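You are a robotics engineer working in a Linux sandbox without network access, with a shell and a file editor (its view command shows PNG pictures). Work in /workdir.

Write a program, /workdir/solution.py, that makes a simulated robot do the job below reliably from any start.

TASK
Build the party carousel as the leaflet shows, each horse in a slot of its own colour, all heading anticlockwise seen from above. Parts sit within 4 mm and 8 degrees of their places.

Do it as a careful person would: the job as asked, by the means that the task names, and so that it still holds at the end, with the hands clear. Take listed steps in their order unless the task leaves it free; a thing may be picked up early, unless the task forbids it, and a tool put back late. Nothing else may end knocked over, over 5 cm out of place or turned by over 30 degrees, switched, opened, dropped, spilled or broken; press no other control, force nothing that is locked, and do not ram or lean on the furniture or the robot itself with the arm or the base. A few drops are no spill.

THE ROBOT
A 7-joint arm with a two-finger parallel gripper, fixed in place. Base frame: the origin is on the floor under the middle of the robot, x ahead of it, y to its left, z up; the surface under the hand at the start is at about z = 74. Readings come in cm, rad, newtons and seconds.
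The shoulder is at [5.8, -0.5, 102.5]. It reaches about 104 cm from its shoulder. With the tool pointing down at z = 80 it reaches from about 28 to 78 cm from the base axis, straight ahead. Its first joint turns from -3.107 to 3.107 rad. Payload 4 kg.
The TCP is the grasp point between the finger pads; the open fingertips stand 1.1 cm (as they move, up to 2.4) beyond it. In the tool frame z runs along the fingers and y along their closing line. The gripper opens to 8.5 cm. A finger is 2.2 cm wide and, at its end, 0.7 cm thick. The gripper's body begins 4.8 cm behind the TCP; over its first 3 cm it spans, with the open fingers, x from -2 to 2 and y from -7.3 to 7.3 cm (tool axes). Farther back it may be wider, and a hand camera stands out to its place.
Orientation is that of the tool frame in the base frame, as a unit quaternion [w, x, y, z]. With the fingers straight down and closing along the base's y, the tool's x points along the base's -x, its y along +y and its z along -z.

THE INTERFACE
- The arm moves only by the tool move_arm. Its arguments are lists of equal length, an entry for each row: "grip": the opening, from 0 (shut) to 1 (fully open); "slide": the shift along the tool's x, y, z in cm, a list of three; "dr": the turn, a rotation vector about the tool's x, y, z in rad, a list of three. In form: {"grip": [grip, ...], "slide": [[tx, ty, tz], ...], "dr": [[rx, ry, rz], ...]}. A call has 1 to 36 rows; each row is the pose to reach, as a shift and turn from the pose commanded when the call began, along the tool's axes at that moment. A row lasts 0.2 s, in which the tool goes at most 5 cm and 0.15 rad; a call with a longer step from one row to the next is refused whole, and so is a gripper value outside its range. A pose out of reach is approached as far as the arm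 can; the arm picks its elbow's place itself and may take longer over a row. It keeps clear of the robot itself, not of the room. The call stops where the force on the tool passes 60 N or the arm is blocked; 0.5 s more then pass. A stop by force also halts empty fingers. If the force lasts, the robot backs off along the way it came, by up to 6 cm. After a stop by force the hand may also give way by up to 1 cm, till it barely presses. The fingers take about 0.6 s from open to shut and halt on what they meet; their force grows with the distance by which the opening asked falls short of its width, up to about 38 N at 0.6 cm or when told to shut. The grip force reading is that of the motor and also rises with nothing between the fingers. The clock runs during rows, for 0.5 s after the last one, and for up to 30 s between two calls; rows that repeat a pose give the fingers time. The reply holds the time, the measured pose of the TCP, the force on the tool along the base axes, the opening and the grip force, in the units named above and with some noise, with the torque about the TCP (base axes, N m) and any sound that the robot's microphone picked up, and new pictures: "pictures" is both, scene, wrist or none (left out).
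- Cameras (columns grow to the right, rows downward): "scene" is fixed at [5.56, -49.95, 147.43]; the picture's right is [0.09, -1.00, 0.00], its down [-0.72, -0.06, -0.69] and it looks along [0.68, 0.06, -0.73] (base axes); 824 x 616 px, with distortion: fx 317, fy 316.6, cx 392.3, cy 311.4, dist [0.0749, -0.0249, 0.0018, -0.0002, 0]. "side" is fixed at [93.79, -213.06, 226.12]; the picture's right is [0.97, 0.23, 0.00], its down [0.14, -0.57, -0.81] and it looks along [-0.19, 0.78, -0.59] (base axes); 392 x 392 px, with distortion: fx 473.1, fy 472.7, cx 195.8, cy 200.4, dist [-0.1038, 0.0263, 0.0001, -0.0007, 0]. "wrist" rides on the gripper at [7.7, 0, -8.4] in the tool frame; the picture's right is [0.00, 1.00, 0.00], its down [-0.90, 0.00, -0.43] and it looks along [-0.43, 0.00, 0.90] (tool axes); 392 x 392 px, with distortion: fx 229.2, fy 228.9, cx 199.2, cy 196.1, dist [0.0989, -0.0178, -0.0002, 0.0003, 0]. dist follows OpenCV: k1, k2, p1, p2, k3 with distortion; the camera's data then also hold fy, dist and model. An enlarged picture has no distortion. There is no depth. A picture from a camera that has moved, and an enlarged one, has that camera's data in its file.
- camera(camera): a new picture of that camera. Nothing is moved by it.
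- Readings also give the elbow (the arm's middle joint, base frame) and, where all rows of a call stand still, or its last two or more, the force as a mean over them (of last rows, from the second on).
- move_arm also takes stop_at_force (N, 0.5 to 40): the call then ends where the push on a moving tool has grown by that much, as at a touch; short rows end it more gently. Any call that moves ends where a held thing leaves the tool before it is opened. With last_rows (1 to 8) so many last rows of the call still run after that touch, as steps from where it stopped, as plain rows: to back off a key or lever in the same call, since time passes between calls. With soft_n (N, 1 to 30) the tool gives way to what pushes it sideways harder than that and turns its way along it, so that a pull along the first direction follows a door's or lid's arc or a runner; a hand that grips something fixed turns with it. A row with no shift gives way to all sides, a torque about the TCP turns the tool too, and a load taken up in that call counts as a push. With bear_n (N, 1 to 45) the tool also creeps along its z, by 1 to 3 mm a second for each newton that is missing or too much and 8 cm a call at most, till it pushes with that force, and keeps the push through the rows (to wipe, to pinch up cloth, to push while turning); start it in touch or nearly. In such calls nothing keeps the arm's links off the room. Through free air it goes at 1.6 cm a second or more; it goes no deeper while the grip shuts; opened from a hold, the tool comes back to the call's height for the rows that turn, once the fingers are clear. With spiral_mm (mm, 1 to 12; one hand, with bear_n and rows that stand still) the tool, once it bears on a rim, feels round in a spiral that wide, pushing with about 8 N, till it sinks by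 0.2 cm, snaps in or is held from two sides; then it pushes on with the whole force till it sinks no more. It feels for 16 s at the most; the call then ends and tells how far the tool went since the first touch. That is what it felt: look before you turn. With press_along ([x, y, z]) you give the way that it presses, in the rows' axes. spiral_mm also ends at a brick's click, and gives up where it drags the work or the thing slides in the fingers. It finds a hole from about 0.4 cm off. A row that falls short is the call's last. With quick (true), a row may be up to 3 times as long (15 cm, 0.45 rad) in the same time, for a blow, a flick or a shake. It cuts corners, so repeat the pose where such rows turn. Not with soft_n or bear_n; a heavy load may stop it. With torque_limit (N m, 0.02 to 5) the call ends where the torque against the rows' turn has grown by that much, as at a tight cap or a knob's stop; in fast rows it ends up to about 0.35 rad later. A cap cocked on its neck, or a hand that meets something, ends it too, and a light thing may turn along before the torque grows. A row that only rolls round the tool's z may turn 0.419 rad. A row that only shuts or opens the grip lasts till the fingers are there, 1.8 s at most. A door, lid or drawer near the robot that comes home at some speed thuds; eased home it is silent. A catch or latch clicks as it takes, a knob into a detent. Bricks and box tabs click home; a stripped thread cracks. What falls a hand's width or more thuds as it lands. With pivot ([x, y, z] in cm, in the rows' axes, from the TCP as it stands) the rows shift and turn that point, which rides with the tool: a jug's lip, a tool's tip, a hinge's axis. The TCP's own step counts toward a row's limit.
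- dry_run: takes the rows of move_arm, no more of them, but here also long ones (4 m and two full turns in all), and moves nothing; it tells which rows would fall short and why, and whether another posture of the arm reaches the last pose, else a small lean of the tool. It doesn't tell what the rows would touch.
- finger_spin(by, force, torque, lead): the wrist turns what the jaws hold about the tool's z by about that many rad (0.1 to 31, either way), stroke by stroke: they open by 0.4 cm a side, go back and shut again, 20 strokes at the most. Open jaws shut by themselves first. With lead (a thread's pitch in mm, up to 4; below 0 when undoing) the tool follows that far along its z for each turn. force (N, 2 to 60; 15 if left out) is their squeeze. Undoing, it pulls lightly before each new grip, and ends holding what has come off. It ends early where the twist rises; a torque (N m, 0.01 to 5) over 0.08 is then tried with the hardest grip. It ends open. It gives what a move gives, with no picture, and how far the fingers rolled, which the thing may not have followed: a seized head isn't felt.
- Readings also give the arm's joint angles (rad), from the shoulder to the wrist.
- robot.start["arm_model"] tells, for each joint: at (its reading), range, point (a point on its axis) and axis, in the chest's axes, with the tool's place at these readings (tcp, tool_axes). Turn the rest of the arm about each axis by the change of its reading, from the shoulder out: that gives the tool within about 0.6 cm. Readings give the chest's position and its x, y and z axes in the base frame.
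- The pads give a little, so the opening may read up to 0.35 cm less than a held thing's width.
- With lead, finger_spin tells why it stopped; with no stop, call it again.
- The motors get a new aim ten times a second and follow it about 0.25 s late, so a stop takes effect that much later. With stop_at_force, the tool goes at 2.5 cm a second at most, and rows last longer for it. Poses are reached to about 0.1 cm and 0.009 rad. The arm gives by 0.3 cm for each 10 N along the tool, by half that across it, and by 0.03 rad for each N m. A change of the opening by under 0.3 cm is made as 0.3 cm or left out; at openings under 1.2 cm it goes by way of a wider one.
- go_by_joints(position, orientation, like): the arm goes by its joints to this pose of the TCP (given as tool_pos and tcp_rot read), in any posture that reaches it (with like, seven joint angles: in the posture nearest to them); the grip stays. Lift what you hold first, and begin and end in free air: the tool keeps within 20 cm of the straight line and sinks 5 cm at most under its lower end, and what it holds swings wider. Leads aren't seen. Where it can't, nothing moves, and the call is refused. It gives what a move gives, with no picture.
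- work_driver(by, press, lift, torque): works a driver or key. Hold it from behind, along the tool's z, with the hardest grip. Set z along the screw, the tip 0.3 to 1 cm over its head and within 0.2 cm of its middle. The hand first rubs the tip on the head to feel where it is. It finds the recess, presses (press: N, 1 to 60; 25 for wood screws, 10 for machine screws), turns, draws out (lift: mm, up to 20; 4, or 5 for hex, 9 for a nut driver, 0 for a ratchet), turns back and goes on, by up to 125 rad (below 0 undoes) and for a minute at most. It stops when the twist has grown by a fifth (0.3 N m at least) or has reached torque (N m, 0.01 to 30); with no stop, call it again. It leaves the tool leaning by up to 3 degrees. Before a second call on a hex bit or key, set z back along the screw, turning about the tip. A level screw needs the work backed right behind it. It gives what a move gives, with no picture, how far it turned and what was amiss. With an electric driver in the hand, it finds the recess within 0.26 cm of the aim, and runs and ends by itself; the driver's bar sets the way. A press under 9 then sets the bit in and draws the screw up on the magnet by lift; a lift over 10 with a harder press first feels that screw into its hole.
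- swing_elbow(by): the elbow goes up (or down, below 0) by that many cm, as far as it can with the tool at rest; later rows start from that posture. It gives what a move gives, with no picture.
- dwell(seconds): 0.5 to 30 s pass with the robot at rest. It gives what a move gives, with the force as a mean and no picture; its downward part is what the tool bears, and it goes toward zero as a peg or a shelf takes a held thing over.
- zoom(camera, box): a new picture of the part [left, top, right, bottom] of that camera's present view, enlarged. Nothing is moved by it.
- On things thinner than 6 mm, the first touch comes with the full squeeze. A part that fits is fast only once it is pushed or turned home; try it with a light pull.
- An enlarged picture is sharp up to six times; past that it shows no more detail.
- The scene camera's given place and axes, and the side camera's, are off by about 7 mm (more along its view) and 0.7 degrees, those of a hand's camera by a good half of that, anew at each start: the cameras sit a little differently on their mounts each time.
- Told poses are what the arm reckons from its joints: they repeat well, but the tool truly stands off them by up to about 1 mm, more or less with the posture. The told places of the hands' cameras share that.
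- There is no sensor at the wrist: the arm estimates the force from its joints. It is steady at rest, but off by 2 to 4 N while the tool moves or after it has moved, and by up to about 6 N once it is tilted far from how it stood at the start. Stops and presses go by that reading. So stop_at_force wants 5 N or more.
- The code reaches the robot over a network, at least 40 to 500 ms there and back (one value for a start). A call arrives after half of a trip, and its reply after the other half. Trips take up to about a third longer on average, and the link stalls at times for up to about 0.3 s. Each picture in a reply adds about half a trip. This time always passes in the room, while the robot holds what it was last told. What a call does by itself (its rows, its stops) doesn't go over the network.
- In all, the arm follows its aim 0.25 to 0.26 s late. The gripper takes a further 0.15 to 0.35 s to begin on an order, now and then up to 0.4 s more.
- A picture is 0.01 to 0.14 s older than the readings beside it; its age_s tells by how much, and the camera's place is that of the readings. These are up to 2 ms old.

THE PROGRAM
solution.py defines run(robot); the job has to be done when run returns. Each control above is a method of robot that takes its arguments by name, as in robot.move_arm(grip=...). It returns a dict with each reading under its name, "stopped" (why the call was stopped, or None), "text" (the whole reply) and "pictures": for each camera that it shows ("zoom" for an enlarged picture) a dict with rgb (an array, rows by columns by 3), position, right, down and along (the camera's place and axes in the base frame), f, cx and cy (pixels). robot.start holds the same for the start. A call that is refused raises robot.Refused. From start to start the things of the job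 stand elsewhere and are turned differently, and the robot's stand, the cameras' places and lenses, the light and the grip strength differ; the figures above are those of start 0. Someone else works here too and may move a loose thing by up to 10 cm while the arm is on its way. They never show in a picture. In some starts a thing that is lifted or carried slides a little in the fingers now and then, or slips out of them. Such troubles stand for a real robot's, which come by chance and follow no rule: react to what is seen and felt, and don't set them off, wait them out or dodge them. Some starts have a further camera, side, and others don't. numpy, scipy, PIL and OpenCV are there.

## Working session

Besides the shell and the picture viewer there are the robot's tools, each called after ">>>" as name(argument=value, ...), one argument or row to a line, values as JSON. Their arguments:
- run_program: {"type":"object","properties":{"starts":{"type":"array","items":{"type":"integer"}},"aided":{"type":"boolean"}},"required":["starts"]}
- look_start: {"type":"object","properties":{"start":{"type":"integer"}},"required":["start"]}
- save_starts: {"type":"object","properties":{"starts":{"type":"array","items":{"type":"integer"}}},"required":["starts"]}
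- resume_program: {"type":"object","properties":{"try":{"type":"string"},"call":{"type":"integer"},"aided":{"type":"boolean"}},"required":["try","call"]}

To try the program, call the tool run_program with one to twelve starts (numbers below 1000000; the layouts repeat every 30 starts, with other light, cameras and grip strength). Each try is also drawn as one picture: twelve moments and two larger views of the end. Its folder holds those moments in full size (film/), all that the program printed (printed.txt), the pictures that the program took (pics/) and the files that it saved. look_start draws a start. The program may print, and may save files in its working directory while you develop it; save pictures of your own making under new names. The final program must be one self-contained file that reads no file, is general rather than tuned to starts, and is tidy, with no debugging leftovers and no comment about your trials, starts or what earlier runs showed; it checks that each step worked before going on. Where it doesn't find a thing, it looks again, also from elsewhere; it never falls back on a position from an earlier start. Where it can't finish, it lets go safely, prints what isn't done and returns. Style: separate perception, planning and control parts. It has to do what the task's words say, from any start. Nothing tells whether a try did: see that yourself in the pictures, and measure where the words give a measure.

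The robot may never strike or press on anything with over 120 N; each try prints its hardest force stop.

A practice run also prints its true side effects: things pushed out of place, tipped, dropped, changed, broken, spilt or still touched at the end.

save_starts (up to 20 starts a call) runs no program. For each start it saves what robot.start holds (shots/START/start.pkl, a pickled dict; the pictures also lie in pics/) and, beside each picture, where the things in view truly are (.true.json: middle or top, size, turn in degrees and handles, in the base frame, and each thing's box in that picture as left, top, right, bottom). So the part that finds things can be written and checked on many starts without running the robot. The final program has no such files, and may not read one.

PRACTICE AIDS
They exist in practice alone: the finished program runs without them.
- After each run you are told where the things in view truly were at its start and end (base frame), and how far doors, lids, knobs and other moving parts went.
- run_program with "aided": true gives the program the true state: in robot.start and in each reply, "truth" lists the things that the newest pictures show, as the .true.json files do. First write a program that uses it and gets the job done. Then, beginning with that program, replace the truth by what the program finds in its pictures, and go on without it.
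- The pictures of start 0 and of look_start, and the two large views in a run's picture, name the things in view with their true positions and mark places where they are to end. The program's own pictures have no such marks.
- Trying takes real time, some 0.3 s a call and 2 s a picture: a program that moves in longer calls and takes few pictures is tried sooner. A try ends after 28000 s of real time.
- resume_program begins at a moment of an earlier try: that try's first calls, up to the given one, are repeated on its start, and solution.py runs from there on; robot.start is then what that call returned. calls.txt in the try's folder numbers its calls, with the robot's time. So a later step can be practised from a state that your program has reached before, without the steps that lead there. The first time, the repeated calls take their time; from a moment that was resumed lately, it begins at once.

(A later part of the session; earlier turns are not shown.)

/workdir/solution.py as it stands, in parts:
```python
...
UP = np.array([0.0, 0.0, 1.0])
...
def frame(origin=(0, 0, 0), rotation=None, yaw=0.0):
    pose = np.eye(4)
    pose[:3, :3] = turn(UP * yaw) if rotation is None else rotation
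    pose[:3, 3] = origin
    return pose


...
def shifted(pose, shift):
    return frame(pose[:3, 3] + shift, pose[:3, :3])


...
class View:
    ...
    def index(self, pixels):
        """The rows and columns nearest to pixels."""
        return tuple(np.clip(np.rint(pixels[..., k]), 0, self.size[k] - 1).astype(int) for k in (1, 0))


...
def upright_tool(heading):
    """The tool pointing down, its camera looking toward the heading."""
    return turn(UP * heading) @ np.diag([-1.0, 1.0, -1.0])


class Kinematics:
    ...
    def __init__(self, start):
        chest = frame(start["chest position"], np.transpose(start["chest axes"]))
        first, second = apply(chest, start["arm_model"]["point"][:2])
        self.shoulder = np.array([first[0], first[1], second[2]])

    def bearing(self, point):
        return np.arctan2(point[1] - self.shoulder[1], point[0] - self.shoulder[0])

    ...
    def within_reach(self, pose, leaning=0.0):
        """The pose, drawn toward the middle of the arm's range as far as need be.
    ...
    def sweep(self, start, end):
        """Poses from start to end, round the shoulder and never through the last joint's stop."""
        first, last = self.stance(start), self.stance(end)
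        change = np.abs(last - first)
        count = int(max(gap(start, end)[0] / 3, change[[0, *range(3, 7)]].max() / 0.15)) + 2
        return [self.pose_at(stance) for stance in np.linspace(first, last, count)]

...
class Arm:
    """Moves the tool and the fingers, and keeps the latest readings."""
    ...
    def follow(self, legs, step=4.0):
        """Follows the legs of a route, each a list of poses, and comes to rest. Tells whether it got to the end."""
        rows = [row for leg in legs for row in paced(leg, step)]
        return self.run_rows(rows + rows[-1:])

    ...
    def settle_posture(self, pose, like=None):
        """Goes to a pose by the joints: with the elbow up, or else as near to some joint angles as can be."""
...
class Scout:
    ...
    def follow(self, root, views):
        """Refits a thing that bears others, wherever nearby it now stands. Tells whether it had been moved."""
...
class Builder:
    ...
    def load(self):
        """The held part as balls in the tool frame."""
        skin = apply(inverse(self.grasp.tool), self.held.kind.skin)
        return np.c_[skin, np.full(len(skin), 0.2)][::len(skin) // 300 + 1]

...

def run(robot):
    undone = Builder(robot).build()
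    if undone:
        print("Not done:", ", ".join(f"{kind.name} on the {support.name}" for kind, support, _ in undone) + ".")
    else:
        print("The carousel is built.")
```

>>> run_program(
  starts=[383,384,386,387,388,389,402,403,404,405,406,412],
)

```text
start 383: the program ran to its end; ended at 725 s after 355 calls; force stops 0; side effects: none; picture: runs/052_start383/film.png
truly, at the start (base frame, cm): carousel base middle [46.6, 18.8, 75.8], turned 49.0 degrees; pink horse middle [24.8, 38.1, 79.6], turned -41.0 degrees; blue horse middle [13.8, 39.2, 79.6], turned -41.0 degrees; green horse middle [27.4, 27.4, 79.6], turned -41.0 degrees; pink horse middle [31.6, 32.2, 79.6], turned -41.0 degrees; blue horse middle [18.0, 44.0, 79.6], turned -41.0 degrees; green horse middle [20.6, 33.3, 79.6], turned -41.0 degrees; striped column middle [63.3, 39.3, 81.0], turned 155.0 degrees; carousel deck middle [63.5, 0.6, 74.9], turned -44.0 degrees; favour jar middle [15.8, 60.1, 76.1], turned 172.0 degrees; favour jar middle [36.0, 63.2, 76.1], turned -93.0 degrees; favour jar middle [33.1, 55.8, 76.1], turned -88.0 degrees; favour jar middle [27.3, 50.4, 76.1], turned 151.0 degrees; upper post middle [84.3, 16.8, 77.4], turned 108.0 degrees; striped canopy middle [39.6, 45.2, 76.2], turned -42.0 degrees; carousel flag middle [62.6, 29.1, 77.0], turned 57.0 degrees
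truly, at the end (base frame, cm): carousel base middle [46.6, 18.8, 75.8], turned 49.0 degrees; pink horse middle [41.7, 13.2, 80.4], turned -41.0 degrees; blue horse middle [44.2, 25.8, 80.4], turned -161.0 degrees; green horse middle [39.3, 20.2, 80.4], turned -101.0 degrees; pink horse middle [51.5, 24.4, 80.4], turned 139.0 degrees; blue horse middle [49.0, 11.8, 80.4], turned 19.0 degrees; green horse middle [53.9, 17.4, 80.4], turned 79.0 degrees; striped column middle [46.6, 18.8, 82.8], turned 139.0 degrees; carousel deck middle [46.7, 18.8, 86.8], turned -41.0 degrees; favour jar middle [47.1, 12.5, 88.4], turned 102.0 degrees; favour jar middle [53.1, 19.2, 88.4], turned -135.0 degrees; favour jar middle [40.4, 18.4, 88.4], turned -133.0 degrees; favour jar middle [46.1, 25.2, 88.4], turned 109.0 degrees; upper post middle [46.7, 18.8, 91.2], turned 49.0 degrees; striped canopy middle [46.7, 18.8, 94.2], turned -86.0 degrees; carousel flag middle [47.2, 19.5, 98.2], turned 49.0 degrees
The carousel is built.

start 384: the program ran to its end; ended at 705 s after 387 calls; force stops 0; side effects: none; picture: runs/052_start384/film.png
truly, at the start (base frame, cm): carousel base middle [46.9, 18.0, 75.8], turned -51.0 degrees; pink horse middle [26.8, 38.3, 79.6], turned -48.0 degrees; blue horse middle [16.0, 40.8, 79.6], turned -48.0 degrees; green horse middle [28.0, 27.4, 79.6], turned -48.0 degrees; pink horse middle [32.8, 31.6, 79.6], turned -48.0 degrees; blue horse middle [20.8, 45.1, 79.6], turned -48.0 degrees; green horse middle [22.0, 34.1, 79.6], turned -48.0 degrees; striped column middle [88.5, 22.4, 81.0], turned 160.0 degrees; carousel deck middle [65.5, 0.2, 74.9], turned -135.0 degrees; favour jar middle [29.5, 56.4, 76.1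], turned 156.0 degrees; favour jar middle [21.5, 61.2, 76.1], turned 98.0 degrees; favour jar middle [27.7, 47.4, 76.1], turned 31.0 degrees; favour jar middle [5.7, 50.5, 76.1], turned 93.0 degrees; upper post middle [80.7, 20.6, 77.4], turned -59.0 degrees; striped canopy middle [41.9, 41.9, 76.2], turned -41.0 degrees; carousel flag middle [67.7, 32.1, 77.0], turned 16.0 degrees
truly, at the end (base frame, cm): carousel base middle [46.9, 18.0, 75.8], turned -51.0 degrees; blue horse middle [39.5, 16.9, 80.4], turned -82.0 degrees; pink horse middle [42.2, 23.8, 80.4], turned -142.0 degrees; green horse middle [49.5, 24.9, 80.4], turned 159.0 degrees; carousel deck middle [46.9, 18.0, 86.8], turned -52.0 degrees; favour jar middle [46.1, 11.8, 88.4], turned 108.0 degrees; favour jar middle [47.6, 24.5, 88.4], turned 47.0 degrees; favour jar middle [53.2, 17.2, 88.4], turned -20.0 degrees; favour jar middle [40.6, 18.8, 88.4], turned 28.0 degrees; striped canopy middle [46.9, 17.9, 94.2], turned -51.0 degrees; carousel flag middle [47.5, 17.2, 98.2], turned -51.0 degrees
Setback: the pink horse slipped out of the fingers.
The carousel is built.

start 386: the program ran to its end; ended at 732 s after 366 calls; force stops 0; side effects: none; picture: runs/052_start386/film.png
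truly, at the start (base frame, cm): carousel base middle [43.8, 10.5, 75.8], turned -3.0 degrees; pink horse middle [39.4, 37.2, 79.6], turned -95.0 degrees; blue horse middle [33.9, 46.8, 79.6], turned -95.0 degrees; green horse middle [32.1, 28.9, 79.6], turned -95.0 degrees; pink horse middle [38.5, 28.2, 79.6], turned -95.0 degrees; blue horse middle [40.2, 46.2, 79.6], turned -95.0 degrees; green horse middle [33.0, 37.8, 79.6], turned -95.0 degrees; striped column middle [66.6, 5.7, 81.0], turned 104.0 degrees; carousel deck middle [40.5, -18.6, 74.9], turned 3.0 degrees; favour jar middle [43.0, 60.0, 76.1], turned 87.0 degrees; favour jar middle [48.4, 43.3, 76.1], turned 150.0 degrees; favour jar middle [52.7, 61.0, 76.1], turned 166.0 degrees; favour jar middle [48.3, 50.9, 76.1], turned 135.0 degrees; upper post middle [62.4, -26.4, 77.4], turned 46.0 degrees; striped canopy middle [53.1, 31.9, 76.2], turned -97.0 degrees; carousel flag middle [69.5, -7.5, 77.0], turned -105.0 degrees
truly, at the end (base frame, cm): carousel base middle [43.8, 10.5, 75.8], turned -3.0 degrees; pink horse middle [36.4, 10.9, 80.4], turned -94.0 degrees; blue horse middle [47.8, 16.7, 80.4], turned 147.0 degrees; green horse middle [40.5, 17.1, 80.4], turned -153.0 degrees; pink horse middle [51.2, 10.1, 80.4], turned 87.0 degrees; blue horse middle [39.7, 4.3, 80.4], turned -33.0 degrees; green horse middle [47.1, 3.9, 80.4], turned 27.0 degrees; striped column middle [43.8, 10.5, 82.8], turned 86.0 degrees; carousel deck middle [43.8, 10.5, 86.8], turned -3.0 degrees; favour jar middle [39.6, 15.3, 88.4], turned 56.0 degrees; favour jar middle [48.6, 14.8, 88.4], turned 116.0 degrees; favour jar middle [48.1, 5.8, 88.4], turned 121.0 degrees; favour jar middle [39.0, 6.3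, 88.4], turned 101.0 degrees; upper post middle [43.8, 10.4, 91.2], turned 86.0 degrees; striped canopy middle [43.8, 10.4, 94.2], turned -94.0 degrees; carousel flag middle [44.7, 10.4, 98.2], turned -4.0 degrees
The carousel is built.

start 387: the program ran to its end; ended at 769 s after 422 calls; force stops 0; side effects: none; picture: runs/052_start387/film.png
truly, at the start (base frame, cm): carousel base middle [55.1, 20.0, 75.8], turned -43.0 degrees; pink horse middle [33.8, 36.9, 79.6], turned -48.0 degrees; blue horse middle [23.0, 39.3, 79.6], turned -48.0 degrees; green horse middle [35.2, 26.0, 79.6], turned -48.0 degrees; pink horse middle [39.9, 30.3, 79.6], turned -48.0 degrees; blue horse middle [27.8, 43.6, 79.6], turned -48.0 degrees; green horse middle [29.1, 32.6, 79.6], turned -48.0 degrees; striped column middle [70.9, 32.3, 81.0], turned 63.0 degrees; carousel deck middle [71.6, 1.8, 74.9], turned -47.0 degrees; favour jar middle [24.8, 59.2, 76.1], turned 25.0 degrees; favour jar middle [16.8, 54.2, 76.1], turned 16.0 degrees; favour jar middle [60.5, 46.7, 76.1], turned -113.0 degrees; favour jar middle [36.8, 56.9, 76.1], turned 24.0 degrees; upper post middle [87.3, 21.4, 77.4], turned -110.0 degrees; striped canopy middle [47.8, 41.4, 76.2], turned -45.0 degrees; carousel flag middle [89.7, -7.5, 77.0], turned 163.0 degrees
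truly, at the end (base frame, cm): carousel base middle [55.1, 20.0, 75.8], turned -43.0 degrees; pink horse middle [60.5, 14.9, 80.4], turned 46.0 degrees; blue horse middle [48.1, 17.9, 80.4], turned -73.0 degrees; green horse middle [53.4, 12.8, 80.4], turned -14.0 degrees; pink horse middle [49.8, 25.1, 80.4], turned -133.0 degrees; blue horse middle [62.2, 22.1, 80.4], turned 107.0 degrees; green horse middle [56.8, 27.2, 80.4], turned 167.0 degrees; striped column middle [55.1, 20.0, 82.8], turned 47.0 degrees; carousel deck middle [55.1, 20.0, 86.8], turned -43.0 degrees; favour jar middle [55.4, 13.6, 88.4], turned -34.0 degrees; favour jar middle [55.0, 26.4, 88.4], turned -25.0 degrees; favour jar middle [61.6, 20.3, 88.4], turned -142.0 degrees; favour jar middle [48.8, 19.9, 88.4], turned -37.0 degrees; upper post middle [55.1, 20.1, 91.2], turned -133.0 degrees; striped canopy middle [55.2, 20.1, 94.2], turned -87.0 degrees; carousel flag middle [54.5, 20.7, 98.2], turned 138.0 degrees
Setback: the pink horse slipped out of the fingers.
Setback: the green horse slipped out of the fingers.
Setback: the flag was not where it had been.
The carousel is built.

start 388: the program ran to its end; ended at 753 s after 387 calls; force stops 0; side effects: none; picture: runs/052_start388/film.png
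truly, at the start (base frame, cm): carousel base middle [46.2, 2.9, 75.8], turned -89.0 degrees; pink horse middle [46.3, 32.3, 79.6], turned -81.0 degrees; blue horse middle [38.5, 40.1, 79.6], turned -81.0 degrees; green horse middle [41.4, 22.4, 79.6], turned -81.0 degrees; pink horse middle [47.7, 23.4, 79.6], turned -81.0 degrees; blue horse middle [44.8, 41.2, 79.6], turned -81.0 degrees; green horse middle [40.0, 31.2, 79.6], turned -81.0 degrees; striped column middle [72.3, -8.0, 81.0], turned 143.0 degrees; carousel deck middle [46.7, -21.4, 74.9], turned -85.0 degrees; favour jar middle [48.7, 50.9, 76.1], turned 33.0 degrees; favour jar middle [54.9, 57.5, 76.1], turned 150.0 degrees; favour jar middle [54.2, 41.2, 76.1], turned -78.0 degrees; favour jar middle [41.3, 49.6, 76.1], turned -142.0 degrees; upper post middle [67.0, 0.2, 77.4], turned 177.0 degrees; striped canopy middle [59.7, 27.7, 76.2], turned -88.0 degrees; carousel flag middle [75.8, -15.8, 77.0], turned 34.0 degrees
truly, at the end (base frame, cm): carousel base middle [46.2, 2.9, 75.8], turned -89.0 degrees; pink horse middle [46.3, -4.5, 80.4], turned 1.0 degrees; blue horse middle [39.8, 6.6, 80.4], turned -119.0 degrees; green horse middle [39.8, -0.8, 80.4], turned -59.0 degrees; pink horse middle [46.1, 10.3, 80.4], turned -179.0 degrees; green horse middle [52.6, 6.7, 80.4], turned 121.0 degrees; striped column middle [46.2, 2.9, 82.8], turned -179.0 degrees; carousel deck middle [46.2, 2.9, 86.8], turned -89.0 degrees; favour jar middle [41.7, 7.3, 88.4], turned 36.0 degrees; favour jar middle [50.8, -1.6, 88.4], turned 59.0 degrees; favour jar middle [41.7, -1.7, 88.4], turned -122.0 degrees; favour jar middle [50.6, 7.5, 88.4], turned 169.0 degrees; striped canopy middle [46.1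, 3.0, 94.2], turned -89.0 degrees; carousel flag middle [46.1, 3.8, 98.2], turned 91.0 degrees
Setback: the deck slipped out of the fingers.
The carousel is built.

start 389: the program ran to its end; ended at 650 s after 389 calls; force stops 0; side effects: none; picture: runs/052_start389/film.png
truly, at the start (base frame, cm): carousel base middle [39.8, -19.5, 75.8], turned 87.0 degrees; pink horse middle [39.5, 7.1, 79.6], turned -87.0 degrees; blue horse middle [32.7, 15.8, 79.6], turned -87.0 degrees; green horse middle [33.5, -2.2, 79.6], turned -87.0 degrees; pink horse middle [39.9, -1.9, 79.6], turned -87.0 degrees; blue horse middle [39.1, 16.1, 79.6], turned -87.0 degrees; green horse middle [33.1, 6.8, 79.6], turned -87.0 degrees; striped column middle [59.2, -28.3, 81.0], turned 146.0 degrees; carousel deck middle [41.7, -46.0, 74.9], turned -93.0 degrees; favour jar middle [41.2, 28.4, 76.1], turned 99.0 degrees; favour jar middle [47.6, 24.2, 76.1], turned -143.0 degrees; favour jar middle [55.8, 17.4, 76.1], turned -69.0 degrees; favour jar middle [64.4, 18.9, 76.1], turned 39.0 degrees; upper post middle [63.6, -57.1, 77.4], turned 166.0 degrees; striped canopy middle [54.2, 5.1, 76.2], turned -94.0 degrees; carousel flag middle [65.9, -48.2, 77.0], turned 141.0 degrees
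truly, at the end (base frame, cm): carousel base middle [39.8, -19.5, 75.8], turned 87.0 degrees; pink horse middle [39.4, -26.9, 80.4], turned -3.0 degrees; green horse middle [33.1, -22.8, 80.4], turned -63.0 degrees; blue horse middle [46.0, -23.6, 80.4], turned 57.0 degrees; carousel deck middle [39.8, -19.5, 86.8], turned -93.0 degrees; favour jar middle [34.9, -23.8, 88.4], turned 153.0 degrees; favour jar middle [44.0, -24.3, 88.4], turned -7.0 degrees; striped canopy middle [39.8, -19.4, 94.2], turned -139.0 degrees; carousel flag middle [39.8, -18.5, 98.2], turned 86.0 degrees
Setback: the flag slipped out of the fingers.
The carousel is built.

start 402: the program ran to its end; ended at 602 s after 359 calls; force stops 0; side effects: none; picture: runs/052_start402/film.png
truly, at the start (base frame, cm): carousel base middle [54.7, 12.5, 75.8], turned -43.0 degrees; pink horse middle [33.9, 29.0, 79.6], turned -47.0 degrees; blue horse middle [23.1, 31.2, 79.6], turned -47.0 degrees; green horse middle [35.3, 18.0, 79.6], turned -47.0 degrees; pink horse middle [40.0, 22.4, 79.6], turned -47.0 degrees; blue horse middle [27.8, 35.6, 79.6], turned -47.0 degrees; green horse middle [29.2, 24.6, 79.6], turned -47.0 degrees; striped column middle [70.7, 22.7, 81.0], turned 104.0 degrees; carousel deck middle [70.9, -5.3, 74.9], turned 46.0 degrees; favour jar middle [39.4, 51.4, 76.1], turned -174.0 degrees; favour jar middle [32.0, 47.3, 76.1], turned -56.0 degrees; favour jar middle [66.2, 33.8, 76.1], turned -59.0 degrees; favour jar middle [14.7, 38.4, 76.1], turned -22.0 degrees; upper post middle [82.9, 18.8, 77.4], turned -143.0 degrees; striped canopy middle [47.6, 33.3, 76.2], turned -46.0 degrees; carousel flag middle [91.3, -4.4, 77.0],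 turned -100.0 degrees
truly, at the end (base frame, cm): carousel base middle [54.7, 12.5, 75.8], turned -43.0 degrees; pink horse middle [49.3, 17.5, 80.4], turned -133.0 degrees; blue horse middle [47.3, 10.2, 80.4], turned -73.0 degrees; green horse middle [56.3, 19.7, 80.4], turned 167.0 degrees; pink horse middle [60.1, 7.4, 80.4], turned 47.0 degrees; blue horse middle [61.8, 14.6, 80.4], turned 107.0 degrees; green horse middle [53.0, 5.2, 80.4], turned -13.0 degrees; striped column middle [54.6, 12.5, 82.8], turned 137.0 degrees; carousel deck middle [54.6, 12.5, 86.8], turned 47.0 degrees; favour jar middle [48.2, 12.2, 88.4], turned 126.0 degrees; favour jar middle [54.8, 5.9, 88.4], turned -107.0 degrees; favour jar middle [61.1, 12.6, 88.4], turned -74.0 degrees; favour jar middle [54.5, 18.8, 88.4], turned -79.0 degrees; upper post middle [54.7, 12.4, 91.2], turned -43.0 degrees; striped canopy middle [54.7, 12.4, 94.2], turned -88.0 degrees; carousel flag middle [55.3, 11.7, 98.2], turned -43.0 degrees
The carousel is built.

start 403: the program ran to its end; ended at 727 s after 397 calls; force stops 0; side effects: none; picture: runs/052_start403/film.png
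truly, at the start (base frame, cm): carousel base middle [48.8, 27.6, 75.8], turned -45.0 degrees; pink horse middle [28.2, 42.6, 79.6], turned -47.0 degrees; blue horse middle [17.4, 44.9, 79.6], turned -47.0 degrees; green horse middle [29.6, 31.7, 79.6], turned -47.0 degrees; pink horse middle [34.3, 36.0, 79.6], turned -47.0 degrees; blue horse middle [22.1, 49.2, 79.6], turned -47.0 degrees; green horse middle [23.5, 38.3, 79.6], turned -47.0 degrees; striped column middle [66.3, 37.2, 81.0], turned -144.0 degrees; carousel deck middle [64.5, 3.8, 74.9], turned -70.0 degrees; favour jar middle [25.7, 60.8, 76.1], turned 33.0 degrees; favour jar middle [24.1, 67.5, 76.1], turned 71.0 degrees; favour jar middle [36.6, 60.0, 76.1], turned 119.0 degrees; favour jar middle [54.9, 45.8, 76.1], turned -22.0 degrees; upper post middle [90.8, 19.6, 77.4], turned -53.0 degrees; striped canopy middle [42.2, 50.7, 76.2], turned -44.0 degrees; carousel flag middle [62.1, 34.1, 77.0], turned -18.0 degrees
truly, at the end (base frame, cm): carousel base middle [48.8, 27.6, 75.8], turned -45.0 degrees; pink horse middle [54.0, 22.4, 80.4], turned 45.0 degrees; blue horse middle [41.6, 25.6, 80.4], turned -75.0 degrees; green horse middle [46.9, 20.4, 80.4], turned -15.0 degrees; pink horse middle [43.6, 32.8, 80.4], turned -135.0 degrees; blue horse middle [56.0, 29.5, 80.4], turned 105.0 degrees; green horse middle [50.7, 34.7, 80.4], turned 165.0 degrees; striped column middle [48.8, 27.6, 82.8], turned -135.0 degrees; carousel deck middle [48.8, 27.6, 86.8], turned -45.0 degrees; favour jar middle [48.9, 33.9, 88.4], turned 5.0 degrees; favour jar middle [55.1, 27.6, 88.4], turned 26.0 degrees; favour jar middle [42.4, 27.5, 88.4], turned 107.0 degrees; favour jar middle [48.8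, 21.0, 88.4], turned -39.0 degrees; upper post middle [48.7, 27.6, 91.2], turned 45.0 degrees; striped canopy middle [48.7, 27.6, 94.2], turned -45.0 degrees; carousel flag middle [49.3, 27.0, 98.2], turned -45.0 degrees
Setback: the jar was not where it had been.
Setback: the fingers did not close properly on the canopy.
The carousel is built.

start 404: the program ran to its end; ended at 647 s after 375 calls; force stops 0; side effects: none; picture: runs/052_start404/film.png
truly, at the start (base frame, cm): carousel base middle [54.3, 10.7, 75.8], turned 142.0 degrees; pink horse middle [34.9, 30.3, 79.6], turned -41.0 degrees; blue horse middle [23.9, 31.3, 79.6], turned -41.0 degrees; green horse middle [37.6, 19.6, 79.6], turned -41.0 degrees; pink horse middle [41.8, 24.5, 79.6], turned -41.0 degrees; blue horse middle [28.1, 36.2, 79.6], turned -41.0 degrees; green horse middle [30.8, 25.5, 79.6], turned -41.0 degrees; striped column middle [77.5, 28.1, 81.0], turned -80.0 degrees; carousel deck middle [74.1, -12.1, 74.9], turned -177.0 degrees; favour jar middle [41.2, 46.5, 76.1], turned -73.0 degrees; favour jar middle [25.6, 51.7, 76.1], turned -10.0 degrees; favour jar middle [64.5, 29.4, 76.1], turned -180.0 degrees; favour jar middle [32.2, 60.4, 76.1], turned -37.0 degrees; upper post middle [98.9, 2.2, 77.4], turned -166.0 degrees; striped canopy middle [50.0, 35.5, 76.2], turned -42.0 degrees; carousel flag middle [71.8, 20.7, 77.0], turned 18.0 degrees
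truly, at the end (base frame, cm): carousel base middle [54.3, 10.7, 75.8], turned 142.0 degrees; pink horse middle [48.4, 15.2, 80.4], turned -128.0 degrees; blue horse middle [47.4, 7.9, 80.4], turned -68.0 degrees; green horse middle [55.3, 18.0, 80.4], turned 172.0 degrees; pink horse middle [60.2, 6.2, 80.4], turned 52.0 degrees; blue horse middle [61.2, 13.5, 80.4], turned 112.0 degrees; green horse middle [53.3, 3.4, 80.4], turned -9.0 degrees; striped column middle [54.3, 10.7, 82.8], turned -128.0 degrees; carousel deck middle [54.3, 10.7, 86.8], turned -128.0 degrees; favour jar middle [60.7, 11.4, 88.4], turned -113.0 degrees; favour jar middle [48.0, 10.0, 88.4], turned -63.0 degrees; favour jar middle [55.0, 4.4, 88.4], turned 158.0 degrees; favour jar middle [53.6, 17.1, 88.4], turned -89.0 degrees; upper post middle [54.3, 10.8, 91.2], turned 142.0 degrees; striped canopy middle [54.3, 10.8, 94.2], turned -83.0 degrees; carousel flag middle [54.9, 10.3, 98.2], turned -39.0 degrees
Setback: the deck has moved.
Setback: the deck was not where it had been.
The carousel is built.

start 405: the program ran to its end; ended at 688 s after 372 calls; force stops 0; side effects: none; picture: runs/052_start405/film.png
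truly, at the start (base frame, cm): carousel base middle [51.2, 20.3, 75.8], turned 134.0 degrees; pink horse middle [29.1, 38.7, 79.6], turned -47.0 degrees; blue horse middle [18.3, 40.9, 79.6], turned -47.0 degrees; green horse middle [30.5, 27.7, 79.6], turned -47.0 degrees; pink horse middle [35.2, 32.0, 79.6], turned -47.0 degrees; blue horse middle [23.0, 45.3, 79.6], turned -47.0 degrees; green horse middle [24.4, 34.3, 79.6], turned -47.0 degrees; striped column middle [79.4, 41.4, 81.0], turned 118.0 degrees; carousel deck middle [70.2, -0.7, 74.9], turned -43.0 degrees; favour jar middle [37.3, 68.7, 76.1], turned 173.0 degrees; favour jar middle [12.6, 53.2, 76.1], turned 98.0 degrees; favour jar middle [28.3, 51.9, 76.1], turned -159.0 degrees; favour jar middle [35.7, 56.3, 76.1], turned 179.0 degrees; upper post middle [89.6, 15.8, 77.4], turned 83.0 degrees; striped canopy middle [41.4, 44.0, 76.2], turned -128.0 degrees; carousel flag middle [56.2, 41.3, 77.0], turned 3.0 degrees
truly, at the end (base frame, cm): carousel base middle [51.2, 20.3, 75.8], turned 134.0 degrees; pink horse middle [56.3, 14.9, 80.4], turned 44.0 degrees; blue horse middle [43.8, 18.4, 80.4], turned -76.0 degrees; pink horse middle [46.1, 25.6, 80.4], turned -136.0 degrees; green horse middle [53.3, 27.3, 80.4], turned 164.0 degrees; striped column middle [51.2, 20.2, 82.8], turned 44.0 degrees; carousel deck middle [51.2, 20.3, 86.8], turned 44.0 degrees; favour jar middle [51.3, 26.7, 88.4], turned 143.0 degrees; favour jar middle [45.0, 20.4, 88.4], turned 39.0 degrees; favour jar middle [57.7, 20.0, 88.4], turned 155.0 degrees; favour jar middle [51.2, 14.0, 88.4], turned 128.0 degrees; upper post middle [51.2, 20.2, 91.2], turned 44.0 degrees; striped canopy middle [51.1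, 20.2, 94.2], turned -137.0 degrees; carousel flag middle [51.7, 19.6, 98.2], turned -47.0 degrees
The carousel is built.

start 406: the program ran to its end; ended at 779 s after 419 calls; force stops 0; side effects: none; picture: runs/052_start406/film.png
truly, at the start (base frame, cm): carousel base middle [52.3, 17.0, 75.8], turned -45.0 degrees; pink horse middle [30.5, 34.0, 79.6], turned -45.0 degrees; blue horse middle [19.6, 35.8, 79.6], turned -45.0 degrees; green horse middle [32.4, 23.1, 79.6], turned -45.0 degrees; pink horse middle [36.9, 27.7, 79.6], turned -45.0 degrees; blue horse middle [24.1, 40.3, 79.6], turned -45.0 degrees; green horse middle [26.0, 29.5, 79.6], turned -45.0 degrees; striped column middle [83.4, 17.3, 81.0], turned 53.0 degrees; carousel deck middle [66.9, -6.3, 74.9], turned -155.0 degrees; favour jar middle [66.6, 30.9, 76.1], turned 7.0 degrees; favour jar middle [35.2, 44.9, 76.1], turned -53.0 degrees; favour jar middle [30.7, 49.3, 76.1], turned 67.0 degrees; favour jar middle [15.7, 51.4, 76.1], turned 4.0 degrees; upper post middle [84.7, 26.2, 77.4], turned 29.0 degrees; striped canopy middle [44.2, 37.8, 76.2], turned -45.0 degrees; carousel flag middle [67.1, 18.5, 74.7], turned -169.0 degrees
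truly, at the end (base frame, cm): carousel base middle [52.3, 17.0, 75.8], turned -45.0 degrees; pink horse middle [47.1, 22.2, 80.4], turned -135.0 degrees; green horse middle [54.3, 24.1, 80.4], turned 165.0 degrees; carousel deck middle [52.4, 17.0, 86.8], turned -135.0 degrees; favour jar middle [58.9, 17.0, 88.4], turned -7.0 degrees; favour jar middle [52.4, 10.4, 88.4], turned -96.0 degrees; favour jar middle [46.1, 16.9, 88.4], turned 20.0 degrees; favour jar middle [52.4, 23.3, 88.4], turned -41.0 degrees; striped canopy middle [52.3, 17.0, 94.2], turned -44.0 degrees; carousel flag middle [51.6, 17.7, 98.2], turned 136.0 degrees
Setback: the blue horse slipped out of the fingers.
Setback: the flag slipped out of the fingers.
The carousel is built.

start 412: the program ran to its end; ended at 593 s after 364 calls; force stops 0; side effects: none; picture: runs/052_start412/film.png
truly, at the start (base frame, cm): carousel base middle [54.9, 18.4, 75.8], turned -45.0 degrees; pink horse middle [34.1, 38.2, 79.6], turned -45.0 degrees; blue horse middle [23.2, 39.9, 79.6], turned -45.0 degrees; green horse middle [36.1, 27.3, 79.6], turned -45.0 degrees; pink horse middle [40.5, 31.8, 79.6], turned -45.0 degrees; blue horse middle [27.7, 44.5, 79.6], turned -45.0 degrees; green horse middle [29.6, 33.6, 79.6], turned -45.0 degrees; striped column middle [64.0, 35.8, 81.0], turned -58.0 degrees; carousel deck middle [72.0, -3.9, 74.9], turned -166.0 degrees; favour jar middle [35.2, 56.5, 76.1], turned -37.0 degrees; favour jar middle [38.7, 63.5, 76.1], turned -26.0 degrees; favour jar middle [16.4, 45.2, 76.1], turned -1.0 degrees; favour jar middle [43.8, 55.1, 76.1], turned 158.0 degrees; upper post middle [93.4, 13.9, 77.4], turned 38.0 degrees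; striped canopy middle [48.8, 42.3, 76.2], turned -28.0 degrees; carousel flag middle [72.3, 29.7, 77.0], turned 14.0 degrees
truly, at the end (base frame, cm): carousel base middle [54.9, 18.4, 75.8], turned -45.0 degrees; pink horse middle [60.2, 13.2, 80.4], turned 46.0 degrees; blue horse middle [47.8, 16.5, 80.4], turned -75.0 degrees; pink horse middle [49.7, 23.6, 80.4], turned -135.0 degrees; green horse middle [56.8, 25.5, 80.4], turned 165.0 degrees; striped column middle [54.9, 18.4, 82.8], turned -44.0 degrees; carousel deck middle [54.9, 18.4, 86.8], turned -134.0 degrees; favour jar middle [55.1, 11.9, 88.4], turned -80.0 degrees; favour jar middle [61.4, 18.5, 88.4], turned -70.0 degrees; favour jar middle [54.8, 24.8, 88.4], turned -45.0 degrees; favour jar middle [48.6, 18.4, 88.4], turned 177.0 degrees; upper post middle [54.9, 18.5, 91.2], turned -44.0 degrees; striped canopy middle [54.9, 18.5, 94.2], turned -44.0 degrees; carousel flag middle [55.5, 17.9, 98.2], turned -45.0 degrees
The carousel is built.
```

```bash
cd /workdir && ls runs/052_start384 runs/052_start384/film; head -50 tmp/chk.py
```

```text
runs/052_start384:
calls.txt
film
film.png
pics
printed.txt
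solution.py

runs/052_start384/film:
00_0s.png
01_65s.png
02_99s.png
03_139s.png
04_188s.png
05_240s.png
06_302s.png
07_402s.png
08_516s.png
09_591s.png
10_633s.png
11_705s.png
from geo import *
import json,os
ims=[];lab=[];ims2=[]
for d in sorted(glob.glob('/workdir/runs/%s_*'%sys.argv[1])):
    P=sorted(glob.glob(d+'/pics/*.png')); Z=[i for i,p in enumerate(P) if 'zoom' in p]
    W=[p for p in P[Z[17]:] if 'wrist' in p]
    def score(p):
        h=cv2.cvtColor(cv2.imread(p),cv2.COLOR_BGR2HSV).astype(float); H=h[...,0]*2; S=h[...,1]/255; V=h[...,2]
        out=1
        for lo,hi,s in ((315,345,.25),(100,160,.3)):
            m=((H>lo)&(H<hi)&(S>s)&(V>40)).astype(np.uint8); m=cv2.dilate(cv2.morphologyEx(m,cv2.MORPH_OPEN,np.ones((2,2))),np.ones((15,15)))
            n,_,st,_=cv2.connectedComponentsWithStats(m); a=sorted(st[1:,4])[::-1]+[0,0]; out*=a[1]
        return out
    ims.append(cv2.imread(P[Z[20]-1])); ims.append(cv2.imread(P[Z[20]])); lab+=[d[-3:],'']
mont(ims,6,310,labels=lab)
```

View /workdir/runs/052_start384/film.png

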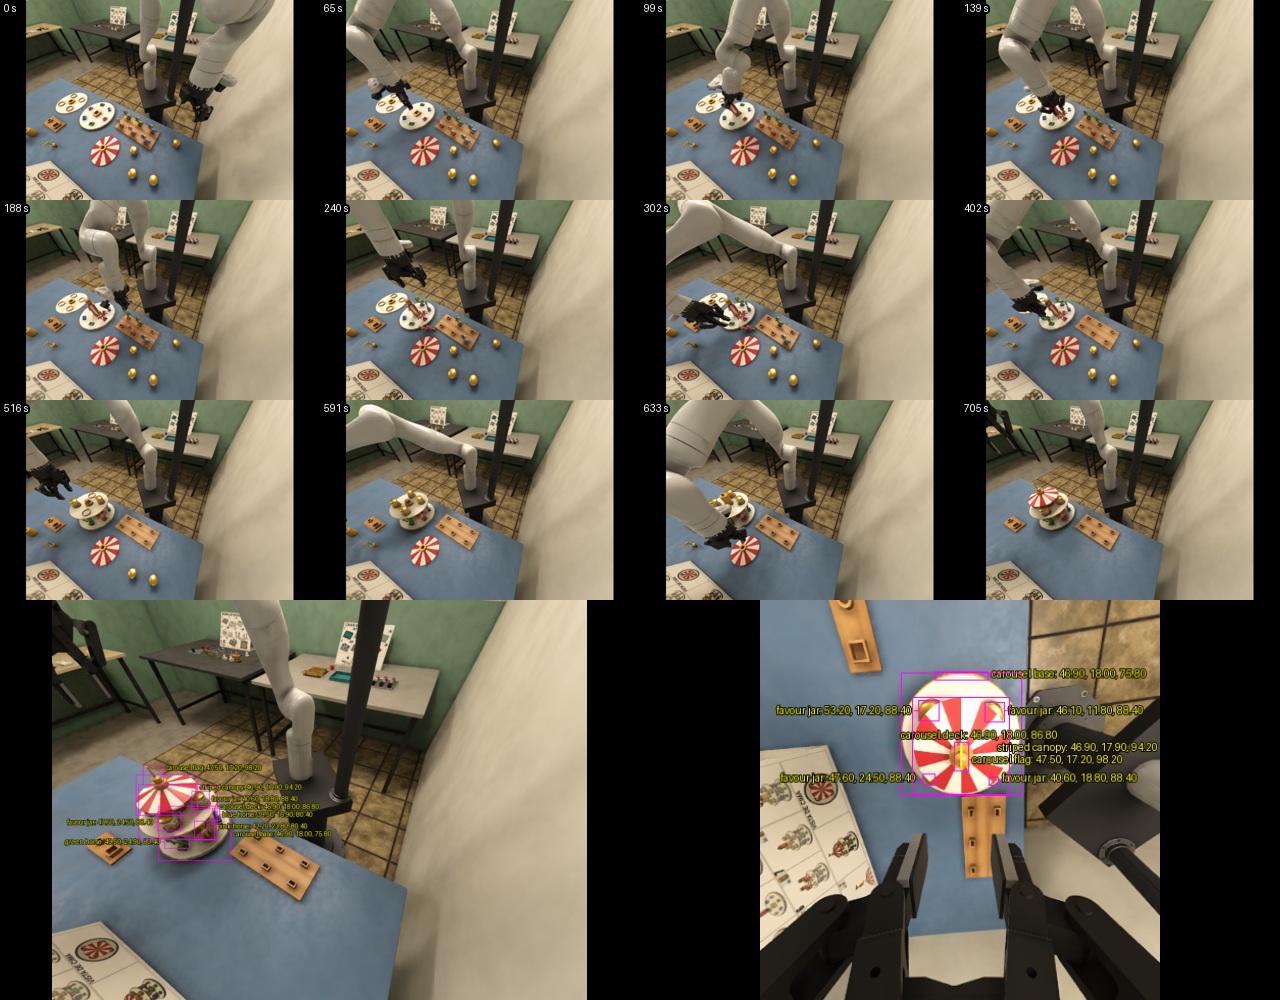

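View /workdir/runs/052_start389/film.png

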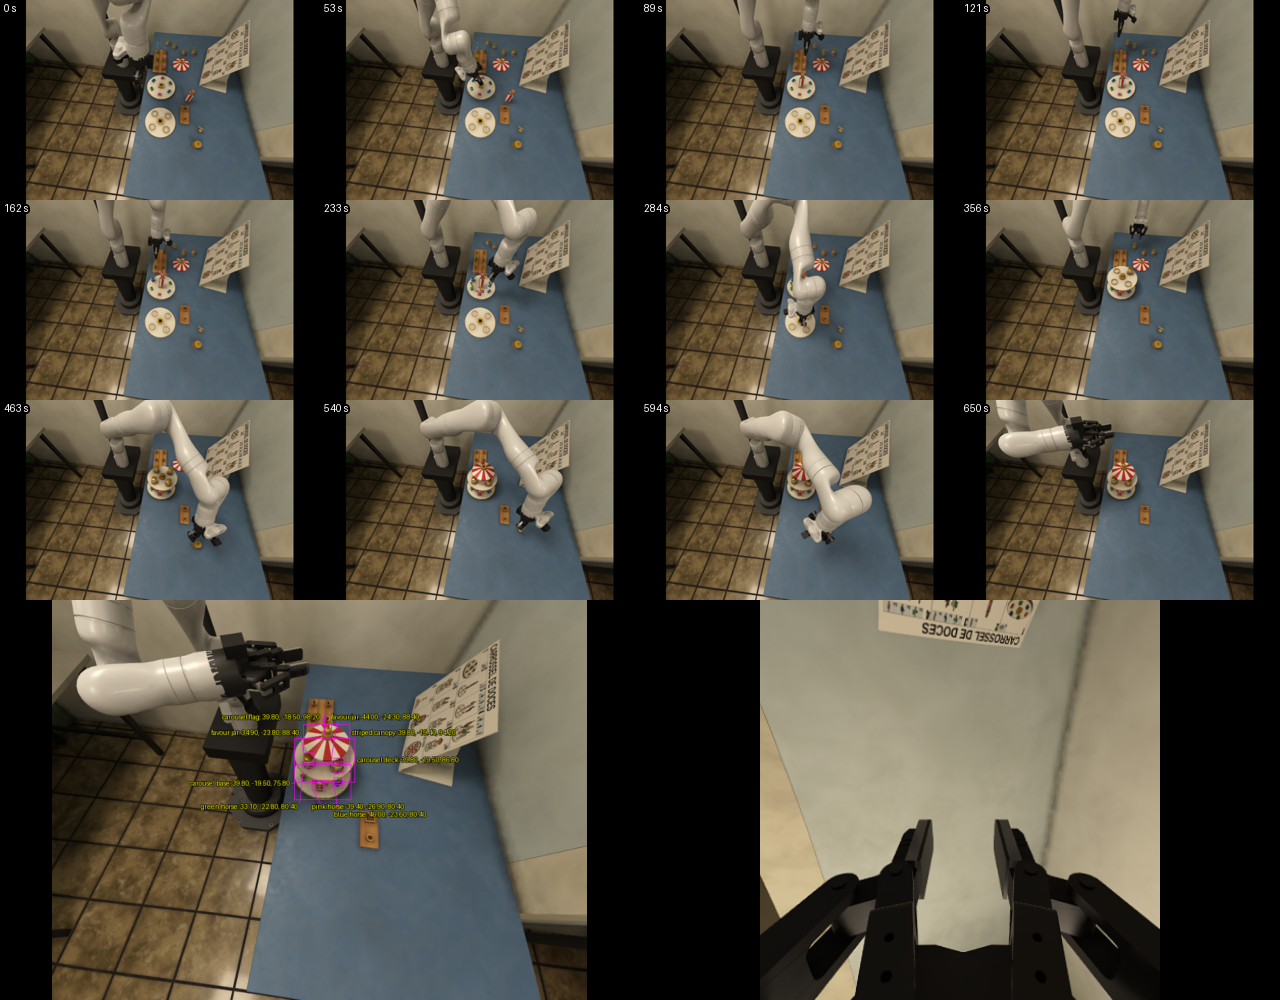

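View /workdir/runs/052_start406/film.png

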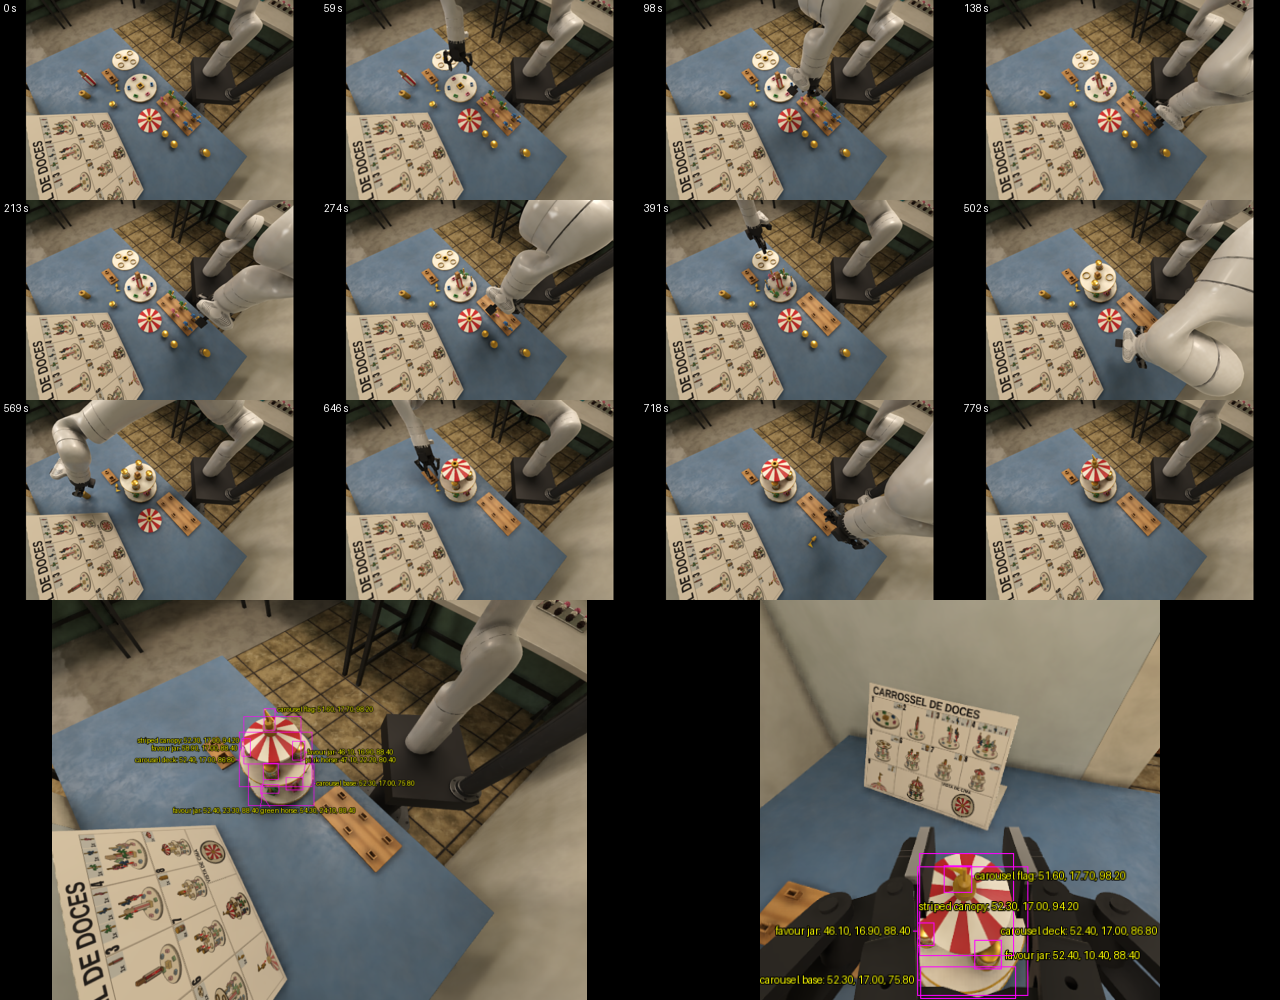

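```bash
cd /workdir && cat tmp/resume.py | head -60; for s in 384 388 389 405 406 412; do tail -n 2 runs/052_start$s/calls.txt | cut -c1-160; done; grep -n "^STEPS\|^SLOTS\|^RINGS\|^STALLS\|^Seat\|^HORSES" -A6 solution.py | head -70
```

```text
"""practice only: goes on from a dumped state"""
import harness,lib
from replay import *
def from_state(run,n,lost):
    def main(robot):
        L=readlog(run); S=pickle.load(open('/workdir/runs/%s/state_%d_setback.pkl'%(run,n),'rb')); B=restore(L,S); W=B.tabletop
        B.arm.robot=B.cameras.robot=robot; B.arm.reading=dict(B.arm.reading); robot.n=n
        for t,h in zip(W.things,S['handled']): t.handled=h
        B.fitted={k:W.things[i] for k,i in S['fitted'].items() if i is not None}
        W.lost=[Thing(KN[k],frame(p),handled=True) for k,p in lost]
        B.scout.survey=lambda:None
        print(B.build())
    return main
386 698.3 s zoom
387 704.8 s move_arm
386 746.4 s zoom
387 753.0 s move_arm
388 639.8 s zoom
389 649.5 s move_arm
371 680.8 s zoom
372 687.5 s move_arm
418 770.5 s zoom
419 779.0 s move_arm
363 586.2 s zoom
364 592.7 s move_arm
199:Seat = namedtuple("Seat", "pose turns depth")
200-
201-
202-class Kind:
203-    """A sort of thing. Its frame stands in the middle of its foot.
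204-
205-    turns: how often it looks the same in a full turn, 0 if always. core: the height and radius of
--
241:SLOTS = [Seat(frame(yaw=k * np.pi / 3) @ frame((7.4, 0, 1.8), yaw=QUARTER), 1, 1.2) for k in range(6)]
242-SLOT_COLOURS = [PINK, BLUE, GREEN] * 2
243:RINGS = [Seat(frame(yaw=(k + 0.5) * QUARTER) @ frame((6.4, 0, 0.5)), 0, 0.7) for k in range(4)]
244:STALLS = [Seat(frame((x, y, 1.0)), 2, 1.4) for x in (-9, 0, 9) for y in (-3.2, 3.2)]
245-COLUMN_SEAT = Seat(frame((0, 0, 1.9)), 4, 1.6)
246-DECK_SEAT = Seat(frame((0, 0, 9.95)), 4, 4.05)
247-POST_SEAT = Seat(frame((0, 0, 11.85)), 4, 2.15)
248-CANOPY_SEAT = Seat(frame((0, 0, 4.25)), 0, 1.5)
249-FLAG_SEAT = Seat(frame((0, 0, 3.2)), 0, 1.2)
250-
--
281:HORSES = {colour: Kind(name + " horse", [
282-    plate(HORSE_OUTLINE, 0.3, colour), block(0.7, 0.3, 0, 1.78, GOLD), block(0.37, 0.3, 1.78, 4.03, GOLD),
283-    block(0.37, 0.3, 5.66, 9.22, GOLD), placed(block(0.72, 0.32, 4.83, 5.67, CREAM), frame((-0.14, 0, 0)))],
284-    1, (4.6, 0), 0.3, [Hold(0.74, 7.85, 9.2, 0, 0.6, (0, np.pi)), Hold(0.6, 7.3, 9.2, 0.8, 0.7, (QUARTER, -QUARTER))],
285-    [on_side(QUARTER), on_side(-QUARTER)], HORSE_PINCHES)
286-    for colour, name in ((PINK, "pink"), (BLUE, "blue"), (GREEN, "green"))}
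287-
--
322:STEPS = [(COLUMN, BASE, COLUMN_SEAT),
323-         *[(HORSES[colour], BASE, slot) for slot, colour in zip(SLOTS, SLOT_COLOURS)],
324-         (DECK, COLUMN, DECK_SEAT),
325-         *[(JAR, DECK, ring) for ring in RINGS[::2] + RINGS[1::2]],
326-         (POST, COLUMN, POST_SEAT), (CANOPY, POST, CANOPY_SEAT), (FLAG, CANOPY, FLAG_SEAT)]
327-
328-WIDEST = 8.5
```

```bash
cd /workdir && cmp solution.py tmp/cand_052.py && cp solution.py tmp/fallback_052.py && ls shots | head -3 && python3 - <<'E'
import pickle,glob
s=pickle.load(open(sorted(glob.glob('/workdir/shots/*/start.pkl'))[0],'rb'))
pts=s['arm_model']['point'][:2]
import numpy as np
pts=np.array(pts).tolist()
src=open('/workdir/tmp/fallback_052.py').read()
src=src[:src.index('def run(robot):')]+'''
def run(robot):
    robot.start.setdefault("arm_model", {"point": %r})
    arm = Arm(robot); K = arm.kinematics
    seen = {}
    def note(reply):
        for t in reply.get("truth", []):
            seen[(t["name"], tuple(np.round(t["middle"], 0)))] = t
    note(robot.camera(camera="scene")); note(robot.camera(camera="wrist"))
    base = np.array(next(t for t in seen.values() if "base" in t["name"])["middle"])
    def lookout(roll):
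        return K.within_reach(frame((base[0], base[1], 112), upright_tool(K.bearing(base) + roll)) @ frame((12, 0, 0)))
    arm.settle_posture(shifted(lookout(0.6), UP * 5))
    for roll in (0.6, 1.7, 2.8, 3.9, 5.0, 5.8):
        arm.follow([K.sweep(arm.aim, lookout(roll))])
        note(robot.camera(camera="wrist"))
    b = next(t for t in seen.values() if "base" in t["name"])
    print(len(seen), "things;", list(b))
    turn_key = next(k for k in b if "turn" in k or "yaw" in k)
    rows = []
    for t in seen.values():
        d = np.array(t["middle"]) - base
        a = np.degrees(np.arctan2(d[1], d[0]))
        rows.append((t["name"].split()[-1], round((a - b[turn_key]) %% 360), t["name"], round(float(np.hypot(*d[:2])), 2), t["middle"][2], round((t[turn_key] - a) %% 360)))
    for r in sorted(rows):
        if r[0] in ("horse", "jar", "column", "post"): print(*r[1:])
''' % pts
open('/workdir/tmp/probe_end.py','w').write(src)
E
python3 - <<'E'
import json,glob
f=sorted(glob.glob('/workdir/shots/*/pics/*.true.json'))[0]
print(str(json.load(open(f)))[:500])
E
cp tmp/probe_end.py solution.py
```

```text
0
1
10
{'time_s': 0.0, 'things': [{'name': 'carousel base', 'centre': [44.0, -25.0, 75.8], 'size': [21.0, 21.0, 3.5], 'yaw': -90.0, 'tilt': 0, 'foot_top_z': [74.0, 77.5], 'box': [260, 355, 349, 434]}, {'name': 'pink horse', 'centre': [39.5, 3.4, 79.6], 'size': [5.9, 0.6, 9.2], 'yaw': -96.0, 'tilt': 0, 'foot_top_z': [75.0, 84.2], 'box': [161, 377, 189, 399]}, {'name': 'blue horse', 'centre': [34.2, 13.0, 79.6], 'size': [5.9, 0.6, 9.2], 'yaw': -96.0, 'tilt': 0, 'foot_top_z': [75.0, 84.2], 'box': [101, 39
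```

```bash
cd /workdir && sed -i 's/t\["middle"\]/t["centre"]/g; s/t\["name"\])\["middle"\]/t["name"])["centre"]/' tmp/probe_end.py && tail -28 tmp/probe_end.py | grep -n 'middle' ; cp tmp/probe_end.py solution.py
```

```text
(no output)
```

>>> resume_program(
  try="052_start384",
  call=387,
  aided=true,
)

```text
start 384: the program ran to its end; ended at 726 s after 15 calls; force stops 0; side effects: none; picture: runs/053_start384/film.png
truly, at the start (base frame, cm): carousel base middle [46.9, 18.0, 75.8], turned -51.0 degrees; pink horse middle [26.8, 38.3, 79.6], turned -48.0 degrees; blue horse middle [16.0, 40.8, 79.6], turned -48.0 degrees; green horse middle [28.0, 27.4, 79.6], turned -48.0 degrees; pink horse middle [32.8, 31.6, 79.6], turned -48.0 degrees; blue horse middle [20.8, 45.1, 79.6], turned -48.0 degrees; green horse middle [22.0, 34.1, 79.6], turned -48.0 degrees; striped column middle [88.5, 22.4, 81.0], turned 160.0 degrees; carousel deck middle [65.5, 0.2, 74.9], turned -135.0 degrees; favour jar middle [29.5, 56.4, 76.1], turned 156.0 degrees; favour jar middle [21.5, 61.2, 76.1], turned 98.0 degrees; favour jar middle [27.7, 47.4, 76.1], turned 31.0 degrees; favour jar middle [5.7, 50.5, 76.1], turned 93.0 degrees; upper post middle [80.7, 20.6, 77.4], turned -59.0 degrees; striped canopy middle [41.9, 41.9, 76.2], turned -41.0 degrees; carousel flag middle [67.7, 32.1, 77.0], turned 16.0 degrees
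truly, at the end (base frame, cm): carousel base middle [46.9, 18.0, 75.8], turned -51.0 degrees; blue horse middle [39.5, 16.9, 80.4], turned -82.0 degrees; pink horse middle [42.2, 23.8, 80.4], turned -142.0 degrees; green horse middle [49.5, 24.9, 80.4], turned 159.0 degrees; carousel deck middle [46.9, 18.0, 86.8], turned -52.0 degrees; favour jar middle [46.1, 11.8, 88.4], turned 108.0 degrees; favour jar middle [47.6, 24.5, 88.4], turned 47.0 degrees; favour jar middle [40.6, 18.8, 88.4], turned 28.0 degrees; striped canopy middle [46.9, 17.9, 94.2], turned -51.0 degrees; carousel flag middle [47.5, 17.2, 98.2], turned -51.0 degrees; horse holder middle [24.4, 36.2, 75.2], turned -48.0 degrees
16 things; ['name', 'centre', 'size', 'yaw', 'tilt', 'foot_top_z']
60 blue horse 7.28 80.4 90
120 green horse 7.37 80.4 90
180 pink horse 7.47 80.4 89
239 blue horse 7.48 80.4 90
359 pink horse 7.4 80.4 91
44 favour jar 6.35 88.4 347
135 favour jar 6.54 88.4 323
224 favour jar 6.35 88.4 215
314 favour jar 6.25 88.4 205
```

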